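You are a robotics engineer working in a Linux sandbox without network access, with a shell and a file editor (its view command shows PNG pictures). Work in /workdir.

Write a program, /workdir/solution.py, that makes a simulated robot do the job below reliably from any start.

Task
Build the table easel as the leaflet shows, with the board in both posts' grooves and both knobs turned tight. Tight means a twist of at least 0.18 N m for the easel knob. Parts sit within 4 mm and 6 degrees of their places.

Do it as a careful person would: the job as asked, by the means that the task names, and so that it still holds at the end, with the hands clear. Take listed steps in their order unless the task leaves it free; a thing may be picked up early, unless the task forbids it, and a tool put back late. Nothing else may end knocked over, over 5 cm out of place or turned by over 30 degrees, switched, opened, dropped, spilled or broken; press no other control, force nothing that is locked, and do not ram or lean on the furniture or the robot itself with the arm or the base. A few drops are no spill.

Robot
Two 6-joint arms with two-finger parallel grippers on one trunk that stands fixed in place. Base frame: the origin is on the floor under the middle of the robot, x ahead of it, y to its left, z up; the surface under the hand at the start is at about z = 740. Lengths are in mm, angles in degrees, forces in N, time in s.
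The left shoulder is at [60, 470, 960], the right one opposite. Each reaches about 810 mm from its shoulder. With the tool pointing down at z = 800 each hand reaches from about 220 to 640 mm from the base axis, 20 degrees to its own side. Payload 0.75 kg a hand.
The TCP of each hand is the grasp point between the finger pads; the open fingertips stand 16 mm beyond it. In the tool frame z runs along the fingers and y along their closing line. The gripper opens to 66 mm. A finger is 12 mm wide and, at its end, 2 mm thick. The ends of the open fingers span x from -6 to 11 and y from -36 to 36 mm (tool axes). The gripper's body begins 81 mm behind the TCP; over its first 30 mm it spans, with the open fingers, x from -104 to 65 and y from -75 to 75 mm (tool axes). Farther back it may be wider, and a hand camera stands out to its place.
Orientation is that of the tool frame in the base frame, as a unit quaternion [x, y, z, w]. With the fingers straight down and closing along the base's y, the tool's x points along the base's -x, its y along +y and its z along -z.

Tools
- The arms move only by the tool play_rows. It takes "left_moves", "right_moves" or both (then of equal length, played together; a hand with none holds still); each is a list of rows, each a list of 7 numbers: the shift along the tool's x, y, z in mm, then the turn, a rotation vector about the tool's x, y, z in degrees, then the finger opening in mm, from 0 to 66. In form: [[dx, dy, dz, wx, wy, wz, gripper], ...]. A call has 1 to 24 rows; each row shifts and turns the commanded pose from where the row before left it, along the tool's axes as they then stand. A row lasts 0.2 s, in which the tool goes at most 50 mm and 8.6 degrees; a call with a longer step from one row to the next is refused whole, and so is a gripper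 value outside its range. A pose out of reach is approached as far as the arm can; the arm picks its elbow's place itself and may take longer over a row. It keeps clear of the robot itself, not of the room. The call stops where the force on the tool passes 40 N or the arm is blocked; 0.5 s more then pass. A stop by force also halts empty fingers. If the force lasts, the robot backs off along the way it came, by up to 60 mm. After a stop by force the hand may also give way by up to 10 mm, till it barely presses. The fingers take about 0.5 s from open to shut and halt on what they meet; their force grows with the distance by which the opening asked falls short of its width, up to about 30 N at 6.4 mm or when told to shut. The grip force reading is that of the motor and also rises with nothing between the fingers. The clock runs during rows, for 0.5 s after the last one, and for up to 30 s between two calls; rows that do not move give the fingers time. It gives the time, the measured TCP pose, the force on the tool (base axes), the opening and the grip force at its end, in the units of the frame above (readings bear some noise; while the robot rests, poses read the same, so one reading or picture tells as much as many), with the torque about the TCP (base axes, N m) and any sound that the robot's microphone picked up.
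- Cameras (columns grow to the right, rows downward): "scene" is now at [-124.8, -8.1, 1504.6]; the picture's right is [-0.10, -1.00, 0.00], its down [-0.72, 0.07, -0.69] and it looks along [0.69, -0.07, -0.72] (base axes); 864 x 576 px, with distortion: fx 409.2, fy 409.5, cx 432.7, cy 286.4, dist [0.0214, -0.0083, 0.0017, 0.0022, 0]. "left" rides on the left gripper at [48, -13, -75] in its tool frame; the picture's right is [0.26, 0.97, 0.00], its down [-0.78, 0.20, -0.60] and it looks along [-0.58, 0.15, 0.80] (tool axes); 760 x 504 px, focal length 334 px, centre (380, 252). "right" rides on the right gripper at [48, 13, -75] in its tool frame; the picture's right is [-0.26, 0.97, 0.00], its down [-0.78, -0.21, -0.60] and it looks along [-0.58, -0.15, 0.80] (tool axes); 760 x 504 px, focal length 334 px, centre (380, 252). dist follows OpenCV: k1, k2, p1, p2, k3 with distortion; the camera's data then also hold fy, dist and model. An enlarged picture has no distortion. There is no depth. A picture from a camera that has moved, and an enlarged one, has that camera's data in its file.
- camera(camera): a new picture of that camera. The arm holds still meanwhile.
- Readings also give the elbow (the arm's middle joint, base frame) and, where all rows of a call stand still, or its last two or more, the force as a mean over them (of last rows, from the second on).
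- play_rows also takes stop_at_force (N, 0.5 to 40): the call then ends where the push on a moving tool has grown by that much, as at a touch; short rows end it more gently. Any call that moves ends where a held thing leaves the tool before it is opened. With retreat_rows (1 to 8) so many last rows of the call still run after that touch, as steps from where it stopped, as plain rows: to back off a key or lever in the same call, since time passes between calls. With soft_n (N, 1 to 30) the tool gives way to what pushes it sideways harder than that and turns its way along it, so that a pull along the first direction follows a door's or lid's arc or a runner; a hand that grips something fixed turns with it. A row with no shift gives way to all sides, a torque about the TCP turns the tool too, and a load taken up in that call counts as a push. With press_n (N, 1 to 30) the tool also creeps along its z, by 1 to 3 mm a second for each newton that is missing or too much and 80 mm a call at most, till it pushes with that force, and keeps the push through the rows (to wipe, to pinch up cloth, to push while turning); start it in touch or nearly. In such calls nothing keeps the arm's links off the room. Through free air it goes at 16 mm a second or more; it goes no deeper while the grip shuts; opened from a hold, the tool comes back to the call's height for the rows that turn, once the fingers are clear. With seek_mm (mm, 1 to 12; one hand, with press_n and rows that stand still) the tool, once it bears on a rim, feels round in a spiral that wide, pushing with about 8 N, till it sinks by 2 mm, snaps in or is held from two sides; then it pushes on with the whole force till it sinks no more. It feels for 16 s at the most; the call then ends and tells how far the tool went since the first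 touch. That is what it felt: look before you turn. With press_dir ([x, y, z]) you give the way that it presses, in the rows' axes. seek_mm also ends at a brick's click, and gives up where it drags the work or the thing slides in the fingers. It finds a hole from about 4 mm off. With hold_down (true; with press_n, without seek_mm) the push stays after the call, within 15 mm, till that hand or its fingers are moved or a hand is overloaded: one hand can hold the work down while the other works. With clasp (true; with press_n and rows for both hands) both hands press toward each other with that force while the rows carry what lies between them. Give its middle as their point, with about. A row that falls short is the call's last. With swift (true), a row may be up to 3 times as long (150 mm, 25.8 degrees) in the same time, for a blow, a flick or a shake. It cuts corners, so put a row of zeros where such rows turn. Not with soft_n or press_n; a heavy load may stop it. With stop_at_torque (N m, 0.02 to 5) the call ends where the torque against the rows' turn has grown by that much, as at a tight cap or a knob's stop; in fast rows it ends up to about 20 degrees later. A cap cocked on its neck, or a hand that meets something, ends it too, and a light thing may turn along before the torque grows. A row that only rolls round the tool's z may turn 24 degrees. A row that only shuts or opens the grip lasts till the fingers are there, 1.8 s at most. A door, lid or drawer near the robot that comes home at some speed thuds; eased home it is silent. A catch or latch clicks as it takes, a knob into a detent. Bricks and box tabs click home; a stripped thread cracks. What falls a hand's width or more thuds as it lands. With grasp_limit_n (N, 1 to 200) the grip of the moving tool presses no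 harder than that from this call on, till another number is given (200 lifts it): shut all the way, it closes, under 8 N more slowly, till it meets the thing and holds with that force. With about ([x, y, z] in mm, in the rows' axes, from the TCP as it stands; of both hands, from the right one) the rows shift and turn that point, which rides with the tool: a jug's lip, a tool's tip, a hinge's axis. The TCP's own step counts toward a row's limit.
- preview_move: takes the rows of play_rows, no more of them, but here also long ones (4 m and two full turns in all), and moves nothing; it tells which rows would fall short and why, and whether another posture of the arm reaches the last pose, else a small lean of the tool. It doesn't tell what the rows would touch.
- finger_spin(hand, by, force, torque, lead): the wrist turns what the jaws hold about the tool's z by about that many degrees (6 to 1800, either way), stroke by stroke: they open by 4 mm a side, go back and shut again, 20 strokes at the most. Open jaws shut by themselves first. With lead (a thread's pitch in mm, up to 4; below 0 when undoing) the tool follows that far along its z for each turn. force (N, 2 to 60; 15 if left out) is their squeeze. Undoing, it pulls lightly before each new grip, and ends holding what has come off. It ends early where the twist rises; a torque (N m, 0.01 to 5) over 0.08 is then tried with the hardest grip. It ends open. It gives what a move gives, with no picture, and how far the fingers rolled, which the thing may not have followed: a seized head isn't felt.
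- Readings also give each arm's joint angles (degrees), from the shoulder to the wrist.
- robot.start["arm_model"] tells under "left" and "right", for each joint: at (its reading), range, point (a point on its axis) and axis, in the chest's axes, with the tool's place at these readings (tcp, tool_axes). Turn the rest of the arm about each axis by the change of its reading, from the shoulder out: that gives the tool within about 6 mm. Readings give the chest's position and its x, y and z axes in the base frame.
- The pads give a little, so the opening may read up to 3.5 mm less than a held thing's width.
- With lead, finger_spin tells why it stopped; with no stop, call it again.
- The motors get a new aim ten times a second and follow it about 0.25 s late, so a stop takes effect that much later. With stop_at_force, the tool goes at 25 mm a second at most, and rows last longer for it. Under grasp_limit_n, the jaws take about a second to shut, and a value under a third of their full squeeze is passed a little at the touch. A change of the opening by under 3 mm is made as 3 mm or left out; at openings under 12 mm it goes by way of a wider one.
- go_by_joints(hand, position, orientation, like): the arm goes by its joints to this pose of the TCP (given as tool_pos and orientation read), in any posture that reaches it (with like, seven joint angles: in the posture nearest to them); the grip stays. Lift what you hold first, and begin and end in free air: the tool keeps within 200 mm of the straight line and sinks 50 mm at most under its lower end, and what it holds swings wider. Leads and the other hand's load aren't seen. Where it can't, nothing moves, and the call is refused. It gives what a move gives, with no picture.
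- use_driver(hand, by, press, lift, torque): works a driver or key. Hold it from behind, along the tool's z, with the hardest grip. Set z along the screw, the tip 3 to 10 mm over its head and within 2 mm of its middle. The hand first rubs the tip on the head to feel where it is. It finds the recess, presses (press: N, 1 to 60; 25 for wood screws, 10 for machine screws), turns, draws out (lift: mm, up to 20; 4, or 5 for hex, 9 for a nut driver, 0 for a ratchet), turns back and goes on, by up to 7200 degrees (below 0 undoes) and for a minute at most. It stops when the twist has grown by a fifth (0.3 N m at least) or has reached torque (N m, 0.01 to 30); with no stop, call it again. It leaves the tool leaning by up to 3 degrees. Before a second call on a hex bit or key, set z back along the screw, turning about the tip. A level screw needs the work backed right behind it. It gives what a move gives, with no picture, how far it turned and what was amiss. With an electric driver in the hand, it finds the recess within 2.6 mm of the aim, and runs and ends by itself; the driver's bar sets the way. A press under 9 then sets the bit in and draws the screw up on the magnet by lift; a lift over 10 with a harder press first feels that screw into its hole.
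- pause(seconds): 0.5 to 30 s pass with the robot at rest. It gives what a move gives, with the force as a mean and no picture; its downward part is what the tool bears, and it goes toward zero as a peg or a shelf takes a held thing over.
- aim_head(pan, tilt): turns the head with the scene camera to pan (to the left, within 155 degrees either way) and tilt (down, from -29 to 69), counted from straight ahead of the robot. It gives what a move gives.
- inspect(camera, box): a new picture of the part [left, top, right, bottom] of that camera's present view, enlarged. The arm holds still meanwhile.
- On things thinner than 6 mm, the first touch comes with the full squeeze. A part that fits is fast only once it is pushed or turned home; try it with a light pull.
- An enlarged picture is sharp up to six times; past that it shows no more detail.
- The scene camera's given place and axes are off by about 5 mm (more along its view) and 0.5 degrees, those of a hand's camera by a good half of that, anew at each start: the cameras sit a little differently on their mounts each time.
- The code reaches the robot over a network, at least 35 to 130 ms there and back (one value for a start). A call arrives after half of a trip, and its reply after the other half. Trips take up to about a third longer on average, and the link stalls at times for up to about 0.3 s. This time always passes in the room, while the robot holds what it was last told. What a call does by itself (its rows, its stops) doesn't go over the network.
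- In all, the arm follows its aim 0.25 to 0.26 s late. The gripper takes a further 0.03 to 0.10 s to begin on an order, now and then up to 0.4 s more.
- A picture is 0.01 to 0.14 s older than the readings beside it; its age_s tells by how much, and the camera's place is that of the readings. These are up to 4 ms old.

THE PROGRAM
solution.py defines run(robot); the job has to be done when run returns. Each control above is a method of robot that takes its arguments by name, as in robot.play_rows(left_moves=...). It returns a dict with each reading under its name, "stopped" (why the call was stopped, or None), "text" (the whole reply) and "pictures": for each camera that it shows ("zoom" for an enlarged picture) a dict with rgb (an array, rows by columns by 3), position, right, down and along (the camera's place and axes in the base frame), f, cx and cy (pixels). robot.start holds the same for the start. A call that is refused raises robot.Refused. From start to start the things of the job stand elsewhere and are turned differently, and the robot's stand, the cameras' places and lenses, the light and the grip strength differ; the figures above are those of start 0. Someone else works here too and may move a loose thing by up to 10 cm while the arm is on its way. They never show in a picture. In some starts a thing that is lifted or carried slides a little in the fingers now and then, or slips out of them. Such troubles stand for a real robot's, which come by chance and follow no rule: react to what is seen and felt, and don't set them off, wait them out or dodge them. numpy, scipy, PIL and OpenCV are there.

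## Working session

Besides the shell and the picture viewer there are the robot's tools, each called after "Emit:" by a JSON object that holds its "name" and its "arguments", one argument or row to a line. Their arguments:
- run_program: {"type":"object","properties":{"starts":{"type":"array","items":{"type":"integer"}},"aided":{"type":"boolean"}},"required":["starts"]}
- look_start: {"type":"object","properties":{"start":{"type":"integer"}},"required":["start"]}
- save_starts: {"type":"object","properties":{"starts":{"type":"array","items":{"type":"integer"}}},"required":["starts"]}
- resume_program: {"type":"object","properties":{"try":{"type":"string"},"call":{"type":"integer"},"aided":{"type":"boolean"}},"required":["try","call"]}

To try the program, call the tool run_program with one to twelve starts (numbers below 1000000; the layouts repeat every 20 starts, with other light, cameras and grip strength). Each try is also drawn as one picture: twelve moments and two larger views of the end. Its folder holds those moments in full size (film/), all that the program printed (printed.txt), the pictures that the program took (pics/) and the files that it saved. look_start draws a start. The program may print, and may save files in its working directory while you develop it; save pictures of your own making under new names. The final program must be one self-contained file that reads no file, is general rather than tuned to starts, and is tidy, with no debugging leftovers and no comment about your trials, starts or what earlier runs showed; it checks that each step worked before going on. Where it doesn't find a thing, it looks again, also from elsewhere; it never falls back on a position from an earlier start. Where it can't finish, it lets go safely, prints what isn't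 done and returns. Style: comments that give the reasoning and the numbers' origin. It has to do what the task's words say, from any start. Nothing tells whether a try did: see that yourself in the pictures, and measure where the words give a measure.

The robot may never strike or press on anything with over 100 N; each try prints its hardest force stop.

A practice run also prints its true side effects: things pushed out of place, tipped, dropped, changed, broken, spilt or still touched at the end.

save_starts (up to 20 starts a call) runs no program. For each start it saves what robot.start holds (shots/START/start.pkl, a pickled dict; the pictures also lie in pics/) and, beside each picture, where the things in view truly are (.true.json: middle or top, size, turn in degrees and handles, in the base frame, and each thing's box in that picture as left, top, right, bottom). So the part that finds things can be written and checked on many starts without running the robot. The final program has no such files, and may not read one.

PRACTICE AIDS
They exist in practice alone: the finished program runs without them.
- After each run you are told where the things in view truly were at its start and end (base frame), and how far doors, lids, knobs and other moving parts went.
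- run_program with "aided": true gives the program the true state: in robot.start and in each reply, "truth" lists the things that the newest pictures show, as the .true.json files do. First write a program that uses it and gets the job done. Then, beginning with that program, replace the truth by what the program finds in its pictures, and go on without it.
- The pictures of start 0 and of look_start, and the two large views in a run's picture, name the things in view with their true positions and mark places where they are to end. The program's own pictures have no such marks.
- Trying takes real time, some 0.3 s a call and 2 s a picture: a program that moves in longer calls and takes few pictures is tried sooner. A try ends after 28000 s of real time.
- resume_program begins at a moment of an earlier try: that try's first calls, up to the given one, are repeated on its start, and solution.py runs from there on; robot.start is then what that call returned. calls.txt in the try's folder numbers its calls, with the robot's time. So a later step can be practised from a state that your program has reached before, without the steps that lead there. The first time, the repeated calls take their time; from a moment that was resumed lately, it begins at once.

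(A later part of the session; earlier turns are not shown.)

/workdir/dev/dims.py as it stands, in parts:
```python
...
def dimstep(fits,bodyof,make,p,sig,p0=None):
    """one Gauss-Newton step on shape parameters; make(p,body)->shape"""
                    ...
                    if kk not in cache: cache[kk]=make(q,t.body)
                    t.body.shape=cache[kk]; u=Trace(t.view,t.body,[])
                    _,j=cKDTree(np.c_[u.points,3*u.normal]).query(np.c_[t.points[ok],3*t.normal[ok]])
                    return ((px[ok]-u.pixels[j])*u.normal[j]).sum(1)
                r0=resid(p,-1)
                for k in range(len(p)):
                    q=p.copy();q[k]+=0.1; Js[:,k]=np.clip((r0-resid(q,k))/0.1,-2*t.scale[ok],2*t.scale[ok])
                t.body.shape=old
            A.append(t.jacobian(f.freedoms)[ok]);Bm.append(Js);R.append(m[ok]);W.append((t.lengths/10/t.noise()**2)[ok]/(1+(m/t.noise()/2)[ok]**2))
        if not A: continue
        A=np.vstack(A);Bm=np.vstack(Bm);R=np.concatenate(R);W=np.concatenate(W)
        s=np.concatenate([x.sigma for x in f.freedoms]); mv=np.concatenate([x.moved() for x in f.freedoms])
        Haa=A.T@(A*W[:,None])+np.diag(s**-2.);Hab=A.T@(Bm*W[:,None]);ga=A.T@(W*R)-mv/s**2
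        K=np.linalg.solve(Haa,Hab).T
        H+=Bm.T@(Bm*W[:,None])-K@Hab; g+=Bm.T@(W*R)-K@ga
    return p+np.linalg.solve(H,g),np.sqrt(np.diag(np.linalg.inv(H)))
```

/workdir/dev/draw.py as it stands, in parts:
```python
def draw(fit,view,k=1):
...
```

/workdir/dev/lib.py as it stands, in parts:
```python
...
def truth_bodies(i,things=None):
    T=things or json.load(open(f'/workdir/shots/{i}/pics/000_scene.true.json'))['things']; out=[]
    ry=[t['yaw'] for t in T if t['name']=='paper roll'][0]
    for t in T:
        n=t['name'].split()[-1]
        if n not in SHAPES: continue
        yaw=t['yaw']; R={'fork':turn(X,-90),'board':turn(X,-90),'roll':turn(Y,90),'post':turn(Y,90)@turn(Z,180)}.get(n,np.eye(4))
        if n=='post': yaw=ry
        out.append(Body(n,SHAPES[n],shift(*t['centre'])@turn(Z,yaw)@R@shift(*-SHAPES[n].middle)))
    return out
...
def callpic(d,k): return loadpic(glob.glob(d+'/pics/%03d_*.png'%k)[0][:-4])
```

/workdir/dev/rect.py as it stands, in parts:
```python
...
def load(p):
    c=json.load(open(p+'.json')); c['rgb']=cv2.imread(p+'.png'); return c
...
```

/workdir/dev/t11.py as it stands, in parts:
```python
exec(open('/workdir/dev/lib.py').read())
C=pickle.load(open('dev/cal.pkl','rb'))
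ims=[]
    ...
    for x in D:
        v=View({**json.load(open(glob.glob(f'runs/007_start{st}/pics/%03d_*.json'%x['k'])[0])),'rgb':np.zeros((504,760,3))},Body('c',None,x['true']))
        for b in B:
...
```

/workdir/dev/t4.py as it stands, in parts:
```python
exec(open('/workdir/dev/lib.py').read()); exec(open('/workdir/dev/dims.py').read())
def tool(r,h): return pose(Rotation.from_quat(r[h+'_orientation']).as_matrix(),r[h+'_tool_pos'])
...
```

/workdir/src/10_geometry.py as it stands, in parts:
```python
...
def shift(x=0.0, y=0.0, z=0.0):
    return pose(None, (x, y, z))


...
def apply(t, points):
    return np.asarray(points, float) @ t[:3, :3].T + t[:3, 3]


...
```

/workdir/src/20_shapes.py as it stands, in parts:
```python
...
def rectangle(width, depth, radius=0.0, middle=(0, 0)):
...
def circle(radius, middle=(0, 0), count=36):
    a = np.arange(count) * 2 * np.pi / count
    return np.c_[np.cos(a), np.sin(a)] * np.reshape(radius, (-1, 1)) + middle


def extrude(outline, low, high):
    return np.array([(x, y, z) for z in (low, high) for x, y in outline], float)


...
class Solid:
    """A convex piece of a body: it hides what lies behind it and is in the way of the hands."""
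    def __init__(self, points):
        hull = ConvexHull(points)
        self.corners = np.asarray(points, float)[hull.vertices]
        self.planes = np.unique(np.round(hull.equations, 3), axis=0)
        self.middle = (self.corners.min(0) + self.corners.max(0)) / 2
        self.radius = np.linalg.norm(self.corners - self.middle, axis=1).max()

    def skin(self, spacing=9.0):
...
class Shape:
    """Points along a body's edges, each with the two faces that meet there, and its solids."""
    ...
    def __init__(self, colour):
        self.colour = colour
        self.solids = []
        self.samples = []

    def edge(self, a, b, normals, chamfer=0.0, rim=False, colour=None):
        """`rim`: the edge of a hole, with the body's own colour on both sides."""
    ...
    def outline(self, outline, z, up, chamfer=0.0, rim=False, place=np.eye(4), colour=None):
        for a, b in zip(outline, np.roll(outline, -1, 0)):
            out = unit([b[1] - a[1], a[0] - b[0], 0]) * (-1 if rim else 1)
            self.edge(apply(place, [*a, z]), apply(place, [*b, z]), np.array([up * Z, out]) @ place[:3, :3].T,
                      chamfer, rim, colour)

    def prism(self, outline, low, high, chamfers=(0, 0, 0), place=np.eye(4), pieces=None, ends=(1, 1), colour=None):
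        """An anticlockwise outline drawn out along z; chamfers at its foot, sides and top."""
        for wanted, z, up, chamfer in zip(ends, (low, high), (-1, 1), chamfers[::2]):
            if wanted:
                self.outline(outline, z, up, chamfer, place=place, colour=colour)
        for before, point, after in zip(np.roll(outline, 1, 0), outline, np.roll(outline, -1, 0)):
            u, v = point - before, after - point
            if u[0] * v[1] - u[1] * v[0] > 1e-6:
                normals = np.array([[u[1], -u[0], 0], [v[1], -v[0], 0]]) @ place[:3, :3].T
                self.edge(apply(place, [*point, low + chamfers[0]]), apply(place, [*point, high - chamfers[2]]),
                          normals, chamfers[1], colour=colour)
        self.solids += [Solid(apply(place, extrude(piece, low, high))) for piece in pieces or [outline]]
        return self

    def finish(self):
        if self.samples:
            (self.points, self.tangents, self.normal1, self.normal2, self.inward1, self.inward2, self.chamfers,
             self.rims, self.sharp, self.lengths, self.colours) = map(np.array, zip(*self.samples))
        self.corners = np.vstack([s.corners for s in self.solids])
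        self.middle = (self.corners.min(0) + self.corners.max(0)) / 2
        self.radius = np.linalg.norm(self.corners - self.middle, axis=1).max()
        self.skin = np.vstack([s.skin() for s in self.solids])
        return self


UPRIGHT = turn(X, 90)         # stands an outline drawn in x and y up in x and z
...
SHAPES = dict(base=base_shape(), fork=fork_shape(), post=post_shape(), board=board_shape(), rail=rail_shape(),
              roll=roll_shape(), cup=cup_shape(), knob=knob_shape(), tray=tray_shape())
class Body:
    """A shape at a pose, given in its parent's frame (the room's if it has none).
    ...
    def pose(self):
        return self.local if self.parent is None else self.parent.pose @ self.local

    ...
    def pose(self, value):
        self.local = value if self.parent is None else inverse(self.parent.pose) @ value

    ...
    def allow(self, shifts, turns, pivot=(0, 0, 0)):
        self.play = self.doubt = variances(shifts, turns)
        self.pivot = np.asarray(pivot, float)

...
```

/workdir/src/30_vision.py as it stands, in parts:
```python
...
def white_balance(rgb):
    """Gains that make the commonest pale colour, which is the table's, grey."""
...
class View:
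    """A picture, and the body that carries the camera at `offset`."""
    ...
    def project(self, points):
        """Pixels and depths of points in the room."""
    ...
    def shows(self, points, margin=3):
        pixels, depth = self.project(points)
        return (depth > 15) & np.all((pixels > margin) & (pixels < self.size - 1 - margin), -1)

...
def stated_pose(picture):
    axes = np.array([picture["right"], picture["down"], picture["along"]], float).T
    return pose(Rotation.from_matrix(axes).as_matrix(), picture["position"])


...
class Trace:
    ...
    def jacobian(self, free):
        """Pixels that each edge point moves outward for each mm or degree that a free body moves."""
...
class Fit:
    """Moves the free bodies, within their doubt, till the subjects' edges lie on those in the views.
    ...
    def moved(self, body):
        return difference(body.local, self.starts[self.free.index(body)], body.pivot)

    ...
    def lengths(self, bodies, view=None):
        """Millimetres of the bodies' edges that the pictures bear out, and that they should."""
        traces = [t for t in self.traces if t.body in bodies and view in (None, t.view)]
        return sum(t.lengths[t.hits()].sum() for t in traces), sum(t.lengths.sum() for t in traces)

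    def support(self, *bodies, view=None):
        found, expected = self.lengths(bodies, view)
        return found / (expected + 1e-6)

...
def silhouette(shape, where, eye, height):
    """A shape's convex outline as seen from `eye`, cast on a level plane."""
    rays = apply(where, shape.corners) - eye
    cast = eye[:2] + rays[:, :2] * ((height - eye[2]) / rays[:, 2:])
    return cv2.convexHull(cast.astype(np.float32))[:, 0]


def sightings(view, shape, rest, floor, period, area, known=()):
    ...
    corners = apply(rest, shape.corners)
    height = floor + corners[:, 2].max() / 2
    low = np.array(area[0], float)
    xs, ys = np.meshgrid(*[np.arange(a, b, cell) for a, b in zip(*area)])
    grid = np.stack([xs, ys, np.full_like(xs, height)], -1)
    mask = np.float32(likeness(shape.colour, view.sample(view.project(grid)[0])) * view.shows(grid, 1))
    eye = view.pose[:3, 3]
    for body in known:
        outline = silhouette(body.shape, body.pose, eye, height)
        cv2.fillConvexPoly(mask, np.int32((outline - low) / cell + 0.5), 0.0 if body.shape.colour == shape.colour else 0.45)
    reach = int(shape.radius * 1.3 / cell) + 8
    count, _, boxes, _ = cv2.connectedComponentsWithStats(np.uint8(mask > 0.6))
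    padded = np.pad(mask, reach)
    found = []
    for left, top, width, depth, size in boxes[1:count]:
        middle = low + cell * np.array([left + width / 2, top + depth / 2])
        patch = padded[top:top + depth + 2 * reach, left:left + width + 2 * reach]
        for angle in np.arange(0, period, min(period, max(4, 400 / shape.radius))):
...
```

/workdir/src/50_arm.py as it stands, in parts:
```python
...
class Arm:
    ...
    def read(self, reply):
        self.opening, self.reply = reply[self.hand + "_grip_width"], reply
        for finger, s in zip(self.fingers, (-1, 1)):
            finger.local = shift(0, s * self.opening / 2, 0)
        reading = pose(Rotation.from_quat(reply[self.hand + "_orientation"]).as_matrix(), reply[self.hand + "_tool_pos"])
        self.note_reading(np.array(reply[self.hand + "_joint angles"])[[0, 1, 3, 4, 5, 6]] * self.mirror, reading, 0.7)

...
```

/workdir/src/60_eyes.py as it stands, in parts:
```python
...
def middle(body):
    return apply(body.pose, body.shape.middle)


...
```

View /workdir/dev/a.png

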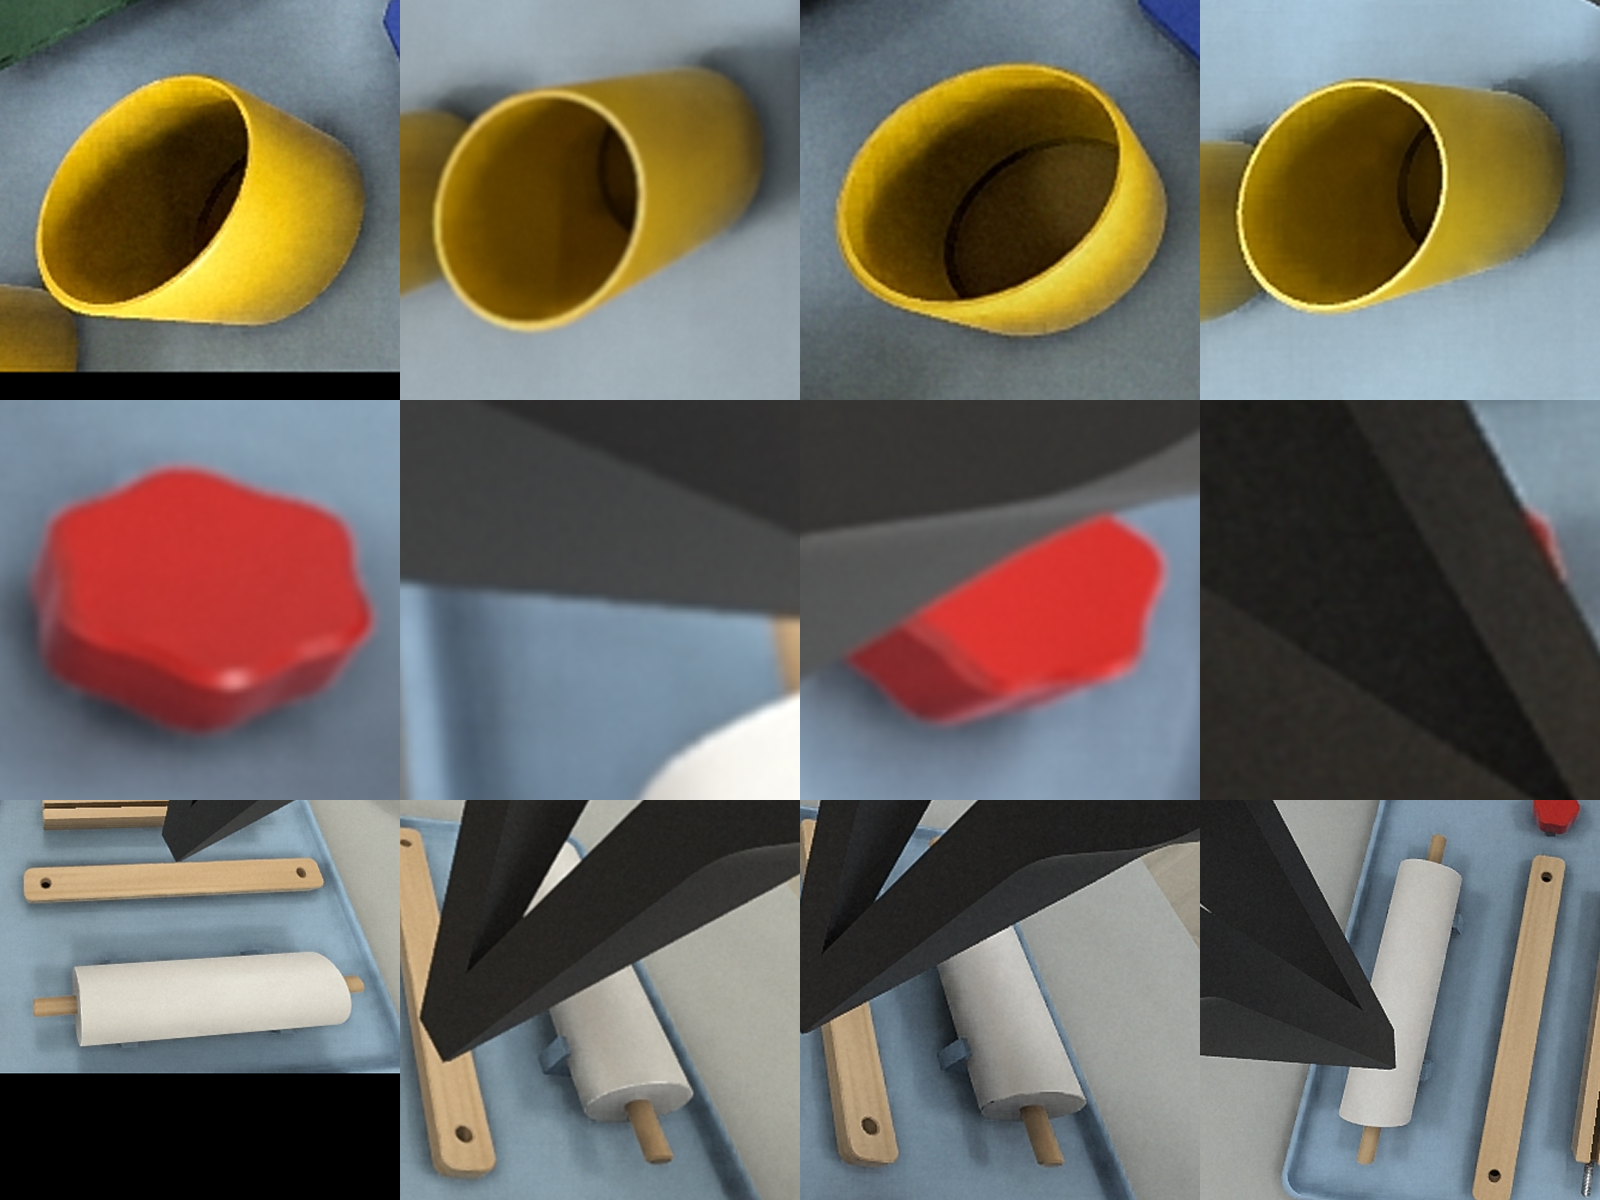

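```bash
cd /workdir
python3 - <<'E'
s=open('src/20_shapes.py').read()
a=s.index('    def prism('); b=s.index('    def finish(')
s=s[:a]+'''    def prism(self, outline, low, high, chamfers=(0, 0, 0), place=np.eye(4), pieces=None, ends=(1, 1), colour=None, foot=1.0):
        """An anticlockwise outline drawn out along z, `foot` times as wide at its low end; with chamfers at
        its foot, sides and top."""
        for wanted, size, z, up, chamfer in zip(ends, (foot, 1), (low, high), (-1, 1), chamfers[::2]):
            if wanted:
                self.outline(outline * size, z, up, chamfer, place=place, colour=colour)
        for before, point, after in zip(np.roll(outline, 1, 0), outline, np.roll(outline, -1, 0)):
            u, v = point - before, after - point
            if u[0] * v[1] - u[1] * v[0] > 1e-6:
                a, b = np.array([*point * foot, low + chamfers[0]]), np.array([*point, high - chamfers[2]])
                normals = np.cross([[*u, 0], [*v, 0]], b - a) @ place[:3, :3].T
                self.edge(apply(place, a), apply(place, b), normals, chamfers[1], colour=colour)
        for piece in pieces or [outline]:
            self.solids.append(Solid(apply(place, np.r_[extrude(piece * foot, low), extrude(piece, high)])))
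            if colour is None:
                self.bulk += list(self.solids[-1].corners)
        return self

'''+s[b:]
s=s.replace('''def extrude(outline, low, high):
    return np.array([(x, y, z) for z in (low, high) for x, y in outline], float)''','''def extrude(outline, *heights):
    return np.array([(x, y, z) for z in heights for x, y in outline], float)''')
s=s.replace('''        self.samples = []
''','''        self.samples = []
        self.bulk = []                # the corners of what has the body's own colour
''')
s=s.replace('''        self.middle = (self.corners.min(0) + self.corners.max(0)) / 2
        self.radius = np.linalg.norm(self.corners - self.middle, axis=1).max()
        self.skin''','''        self.bulk = np.array(self.bulk or self.corners)
        self.middle = (self.bulk.min(0) + self.bulk.max(0)) / 2
        self.radius = np.linalg.norm(self.corners - self.middle, axis=1).max()
        self.skin''')
open('src/20_shapes.py','w').write(s)
s=open('src/30_vision.py').read()
s=s.replace("rays = apply(where, shape.corners) - eye","rays = apply(where, shape.bulk) - eye")
s=s.replace('''        outline = silhouette(body.shape, body.pose, eye, height)
        cv2.fillConvexPoly(mask, np.int32((outline - low) / cell + 0.5), 0.0 if body.shape.colour == shape.colour else 0.45)''','''        if body.shape.colour == shape.colour:
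            cv2.fillConvexPoly(mask, np.int32((silhouette(body.shape, body.pose, eye, height) - low) / cell + 0.5), 0.0)''')
open('src/30_vision.py','w').write(s)
s=open('dev/dims.py').read()
s=s.replace("t.jacobian(f.freedoms)","t.jacobian(f.free)").replace("s=np.concatenate([x.sigma for x in f.freedoms]); mv=np.concatenate([x.moved() for x in f.freedoms])","Pi=np.linalg.inv(f.prior); mv=np.concatenate([f.moved(x) for x in f.free])").replace("np.diag(s**-2.)","Pi").replace("-mv/s**2","-Pi@mv")
open('dev/dims.py','w').write(s)
s=open('dev/lib.py').read()
s=s.replace("if n not in SHAPES: continue","if n not in SHAPES: continue\n        sh=SHAPES[n]; mid=(sh.corners.min(0)+sh.corners.max(0))/2\n        if n=='tray': t={**t,'yaw':t['yaw']+90,'centre':[*t['centre'][:2],748]}").replace("shift(*-SHAPES[n].middle)","shift(*-mid)")
open('dev/lib.py','w').write(s)
E
cat > dev/t12.py <<'E'
exec(open('/workdir/dev/lib.py').read()); exec(open('/workdir/dev/dims.py').read())
C=pickle.load(open('dev/cal.pkl','rb'))
def cup(p,b=None):
    s=Shape("yellow").prism(circle(p[0]),0,p[3],(p[4],0,0.4),foot=p[1]/p[0]); s.outline(circle(p[2]),p[3],1,0.2,rim=True); return s.finish()
def knob(p,b=None):
    s=Shape("red").prism(circle(p[0]+p[1]*np.cos(np.arange(48)*np.pi/4),count=48),p[2],p[3],(0.5,0,p[4])); return s.finish()
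def roll(p,b=None):
    s=Shape("white").prism(circle(p[0]),-p[1],p[1],(0.5,0,0.5))
    s.prism(circle(p[2],count=20),p[1],p[3],(0,0,0.8),ends=(0,1),colour="wood"); s.prism(circle(p[2],count=20),-p[3],-p[1],(0.8,0,0),ends=(1,0),colour="wood"); return s.finish()
def post(p,b=None):
    s=Shape("wood"); cheek=rectangle(6,8.5,0,(8,6.75))
    s.prism(rectangle(p[0],p[0]),0,p[1],(1.2,0.6,0.4),pieces=[rectangle(16,22,0,(-3,0)),cheek,cheek*(1,-1)])
    for side in(-1,1): s.edge(np.array([p[0]/2,p[2]*side,1.5]),np.array([p[0]/2,p[2]*side,p[1]]),[X,-side*Y],rim=True)
    s.prism(circle(p[3],count=16),p[1],p[4],(0,0,0.8),ends=(0,1),colour="any"); return s.finish()
def tray(p,b=None):
    s=Shape("tray").prism(rectangle(p[0],p[1],p[2]),0,16,(p[3],0,p[4])); s.finish().sharp[:]=False; return s
def board(p,b=None): return Shape("green").prism(rectangle(p[0],p[1],p[2]),-2,2,(p[3],0,p[3]),UPRIGHT).finish()
def rail(p,b=None):
    s=Shape("wood").prism(rectangle(p[0],p[1],p[2]),-6,6,(p[3],0,p[3]))
    for side,up in itertools.product((-1,1),(-1,1)): s.outline(circle(p[4],(side*p[5],0),16),6*up,up,0.6,rim=True)
    return s.finish()
M=dict(cup=(cup,[22,21,20.5,54,1.2]),knob=(knob,[15.4,1.1,8,21,1.2]),roll=(roll,[21,81,5,106]),post=(post,[22,178,2.5,2.8,202]),tray=(tray,[330,280,15,2.5,2]),board=(board,[189,156,3,.6]),rail=(rail,[232,24,6,.8,3.6,100]))
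for kind in sys.argv[1:]:
    make,p=M[kind]; p=np.array(p,float); p0=p.copy()
    for it in range(3):
        fits=[]; SH=make(p)
        for st,D in C.items():
            B=truth_bodies(st); head=Body('head'); V=[View(q,head,stated_pose(q),white_balance(q['rgb']) if 0 else (1,1,1)) for q in (callpic(f'runs/007_start{st}',k) for k in (6,7,8))]
            head.allow(5,.5,V[0].pose[:3,3])
            S=[b for b in B if b.name in('base','fork','rail','board','post')]
            for b in B: b.allow((.5,.5,0),(0,0,.5 if b.name!='knob' else 10),b.shape.middle)
            Fit(V,S,S+[head],B)
            for b in B:
                if b.name!=kind: continue
                b.shape=SH; L=[]
                for x in D:
                    v=View({**json.load(open(glob.glob(f'runs/007_start{st}/pics/%03d_*.json'%x['k'])[0])),'rgb':np.zeros((504,760,3))},Body('c',None,x['true']))
                    if x['sup']>0.6 and v.shows(apply(b.pose,b.shape.corners),8).mean()>0.7: L.append((v.project(middle(b))[1],x))
                L.sort(key=lambda l:l[0]); W=[]; cams=[]
                for _,x in L[:8]:
                    cam=Body('c',None,x['true']); cam.allow(.3,.08); cams.append(cam); W.append(View(callpic(f'runs/007_start{st}',x['k']),cam))
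                b.allow((1,1,0),(0,0,.5 if b.name!='knob' else 10),b.shape.middle)
                f=Fit(V+W,[b],[b]+cams,B); fits.append(f); last=(f,V,b)
        p,sd=dimstep(fits,lambda b:True,make,p,np.ones(len(p))*1.5,p0)
        print(kind,p,sd,np.array([f.support(f.free[0]) for f in fits]))
    f,V,b=last; v=max(V,key=lambda v:f.lengths([b],v)[1]); px=v.project(apply(b.pose,b.shape.corners))[0]; k=4 if kind in('cup','knob') else 1.5
    a=np.maximum((px.min(0)-10)*k,0).astype(int); c=((px.max(0)+10)*k).astype(int); cv2.imwrite(f'dev/d_{kind}.png',draw(f,v,k)[a[1]:c[1],a[0]:c[0]])
E
(python3 dev/t12.py cup knob tray > dev/o1.txt 2>&1 & python3 dev/t12.py roll post board rail > dev/o2.txt 2>&1; wait); cat dev/o1.txt dev/o2.txt; python3 dev/mont.py 4 0.6 dev/d_*.png
```

```text
cup [21.85 21.58 20.18 53.8   1.5 ] [0.02 0.05 0.04 0.1  0.16] [0.48 0.56 0.6  0.6  0.67 0.65]
cup [21.73 21.76 19.86 53.99  1.67] [0.02 0.04 0.04 0.1  0.15] [0.48 0.57 0.6  0.65 0.71 0.7 ]
cup [21.69 21.8  19.7  53.97  1.68] [0.02 0.04 0.04 0.1  0.15] [0.49 0.6  0.62 0.64 0.71 0.7 ]
knob [15.62  1.    7.54 21.43  1.28] [0.04 0.03 0.17 0.13 0.12] [0.62 0.71 0.54 0.6  0.64 0.23]
knob [15.7   0.93  6.78 21.38  1.12] [0.03 0.03 0.15 0.13 0.12] [0.68 0.81 0.58 0.63 0.69 0.24]
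knob [15.73  0.91  6.63 21.28  1.01] [0.03 0.03 0.14 0.13 0.12] [0.67 0.86 0.59 0.66 0.7  0.26]
tray [329.71 279.96  14.41   2.98   4.67] [0.13 0.11 0.13 0.13 0.13] [0.7  0.53 0.59 0.7  0.57 0.53]
tray [329.96 280.38  14.34   3.5    5.76] [0.12 0.09 0.11 0.11 0.12] [0.72 0.63 0.69 0.75 0.63 0.6 ]
tray [329.99 280.37  14.23   3.52   6.03] [0.12 0.09 0.12 0.1  0.12] [0.73 0.65 0.72 0.75 0.65 0.62]
roll [ 20.9   80.08   4.93 105.52] [0.02 0.06 0.04 0.1 ] [0.68 0.75 0.68]
roll [ 20.88  79.83   4.93 105.38] [0.02 0.05 0.04 0.09] [0.73 0.79 0.72]
roll [ 20.88  79.79   4.93 105.34] [0.02 0.05 0.04 0.09] [0.72 0.79 0.71]
post [ 22.29 178.51   2.43   2.89 201.26] [0.02 0.07 0.01 0.03 0.21] [0.84 0.87 0.83 0.89 0.66 0.74]
post [ 22.35 178.67   2.42   2.93 200.95] [0.02 0.07 0.01 0.03 0.12] [0.82 0.87 0.83 0.91 0.67 0.71]
post [ 22.36 178.69   2.42   2.94 200.78] [0.02 0.07 0.01 0.03 0.12] [0.82 0.86 0.83 0.91 0.69 0.71]
board [189.52 156.35   4.42   1.16] [0.08 0.09 0.26 0.08] [0.73 0.66 0.58]
board [189.64 156.48   4.69   1.33] [0.08 0.09 0.21 0.08] [0.74 0.67 0.57]
board [189.68 156.51   4.75   1.38] [0.08 0.09 0.2  0.08] [0.74 0.67 0.57]
rail [231.48  23.9    6.43   0.72   3.44  99.63] [0.15 0.05 0.2  0.05 0.06 0.08] [0.75 0.88 0.8 ]
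rail [231.44  23.88   6.53   0.72   3.41  99.58] [0.15 0.05 0.19 0.05 0.06 0.08] [0.75 0.89 0.76]
rail [231.43  23.88   6.54   0.72   3.4   99.57] [0.15 0.05 0.19 0.05 0.06 0.08] [0.76 0.89 0.76]
```

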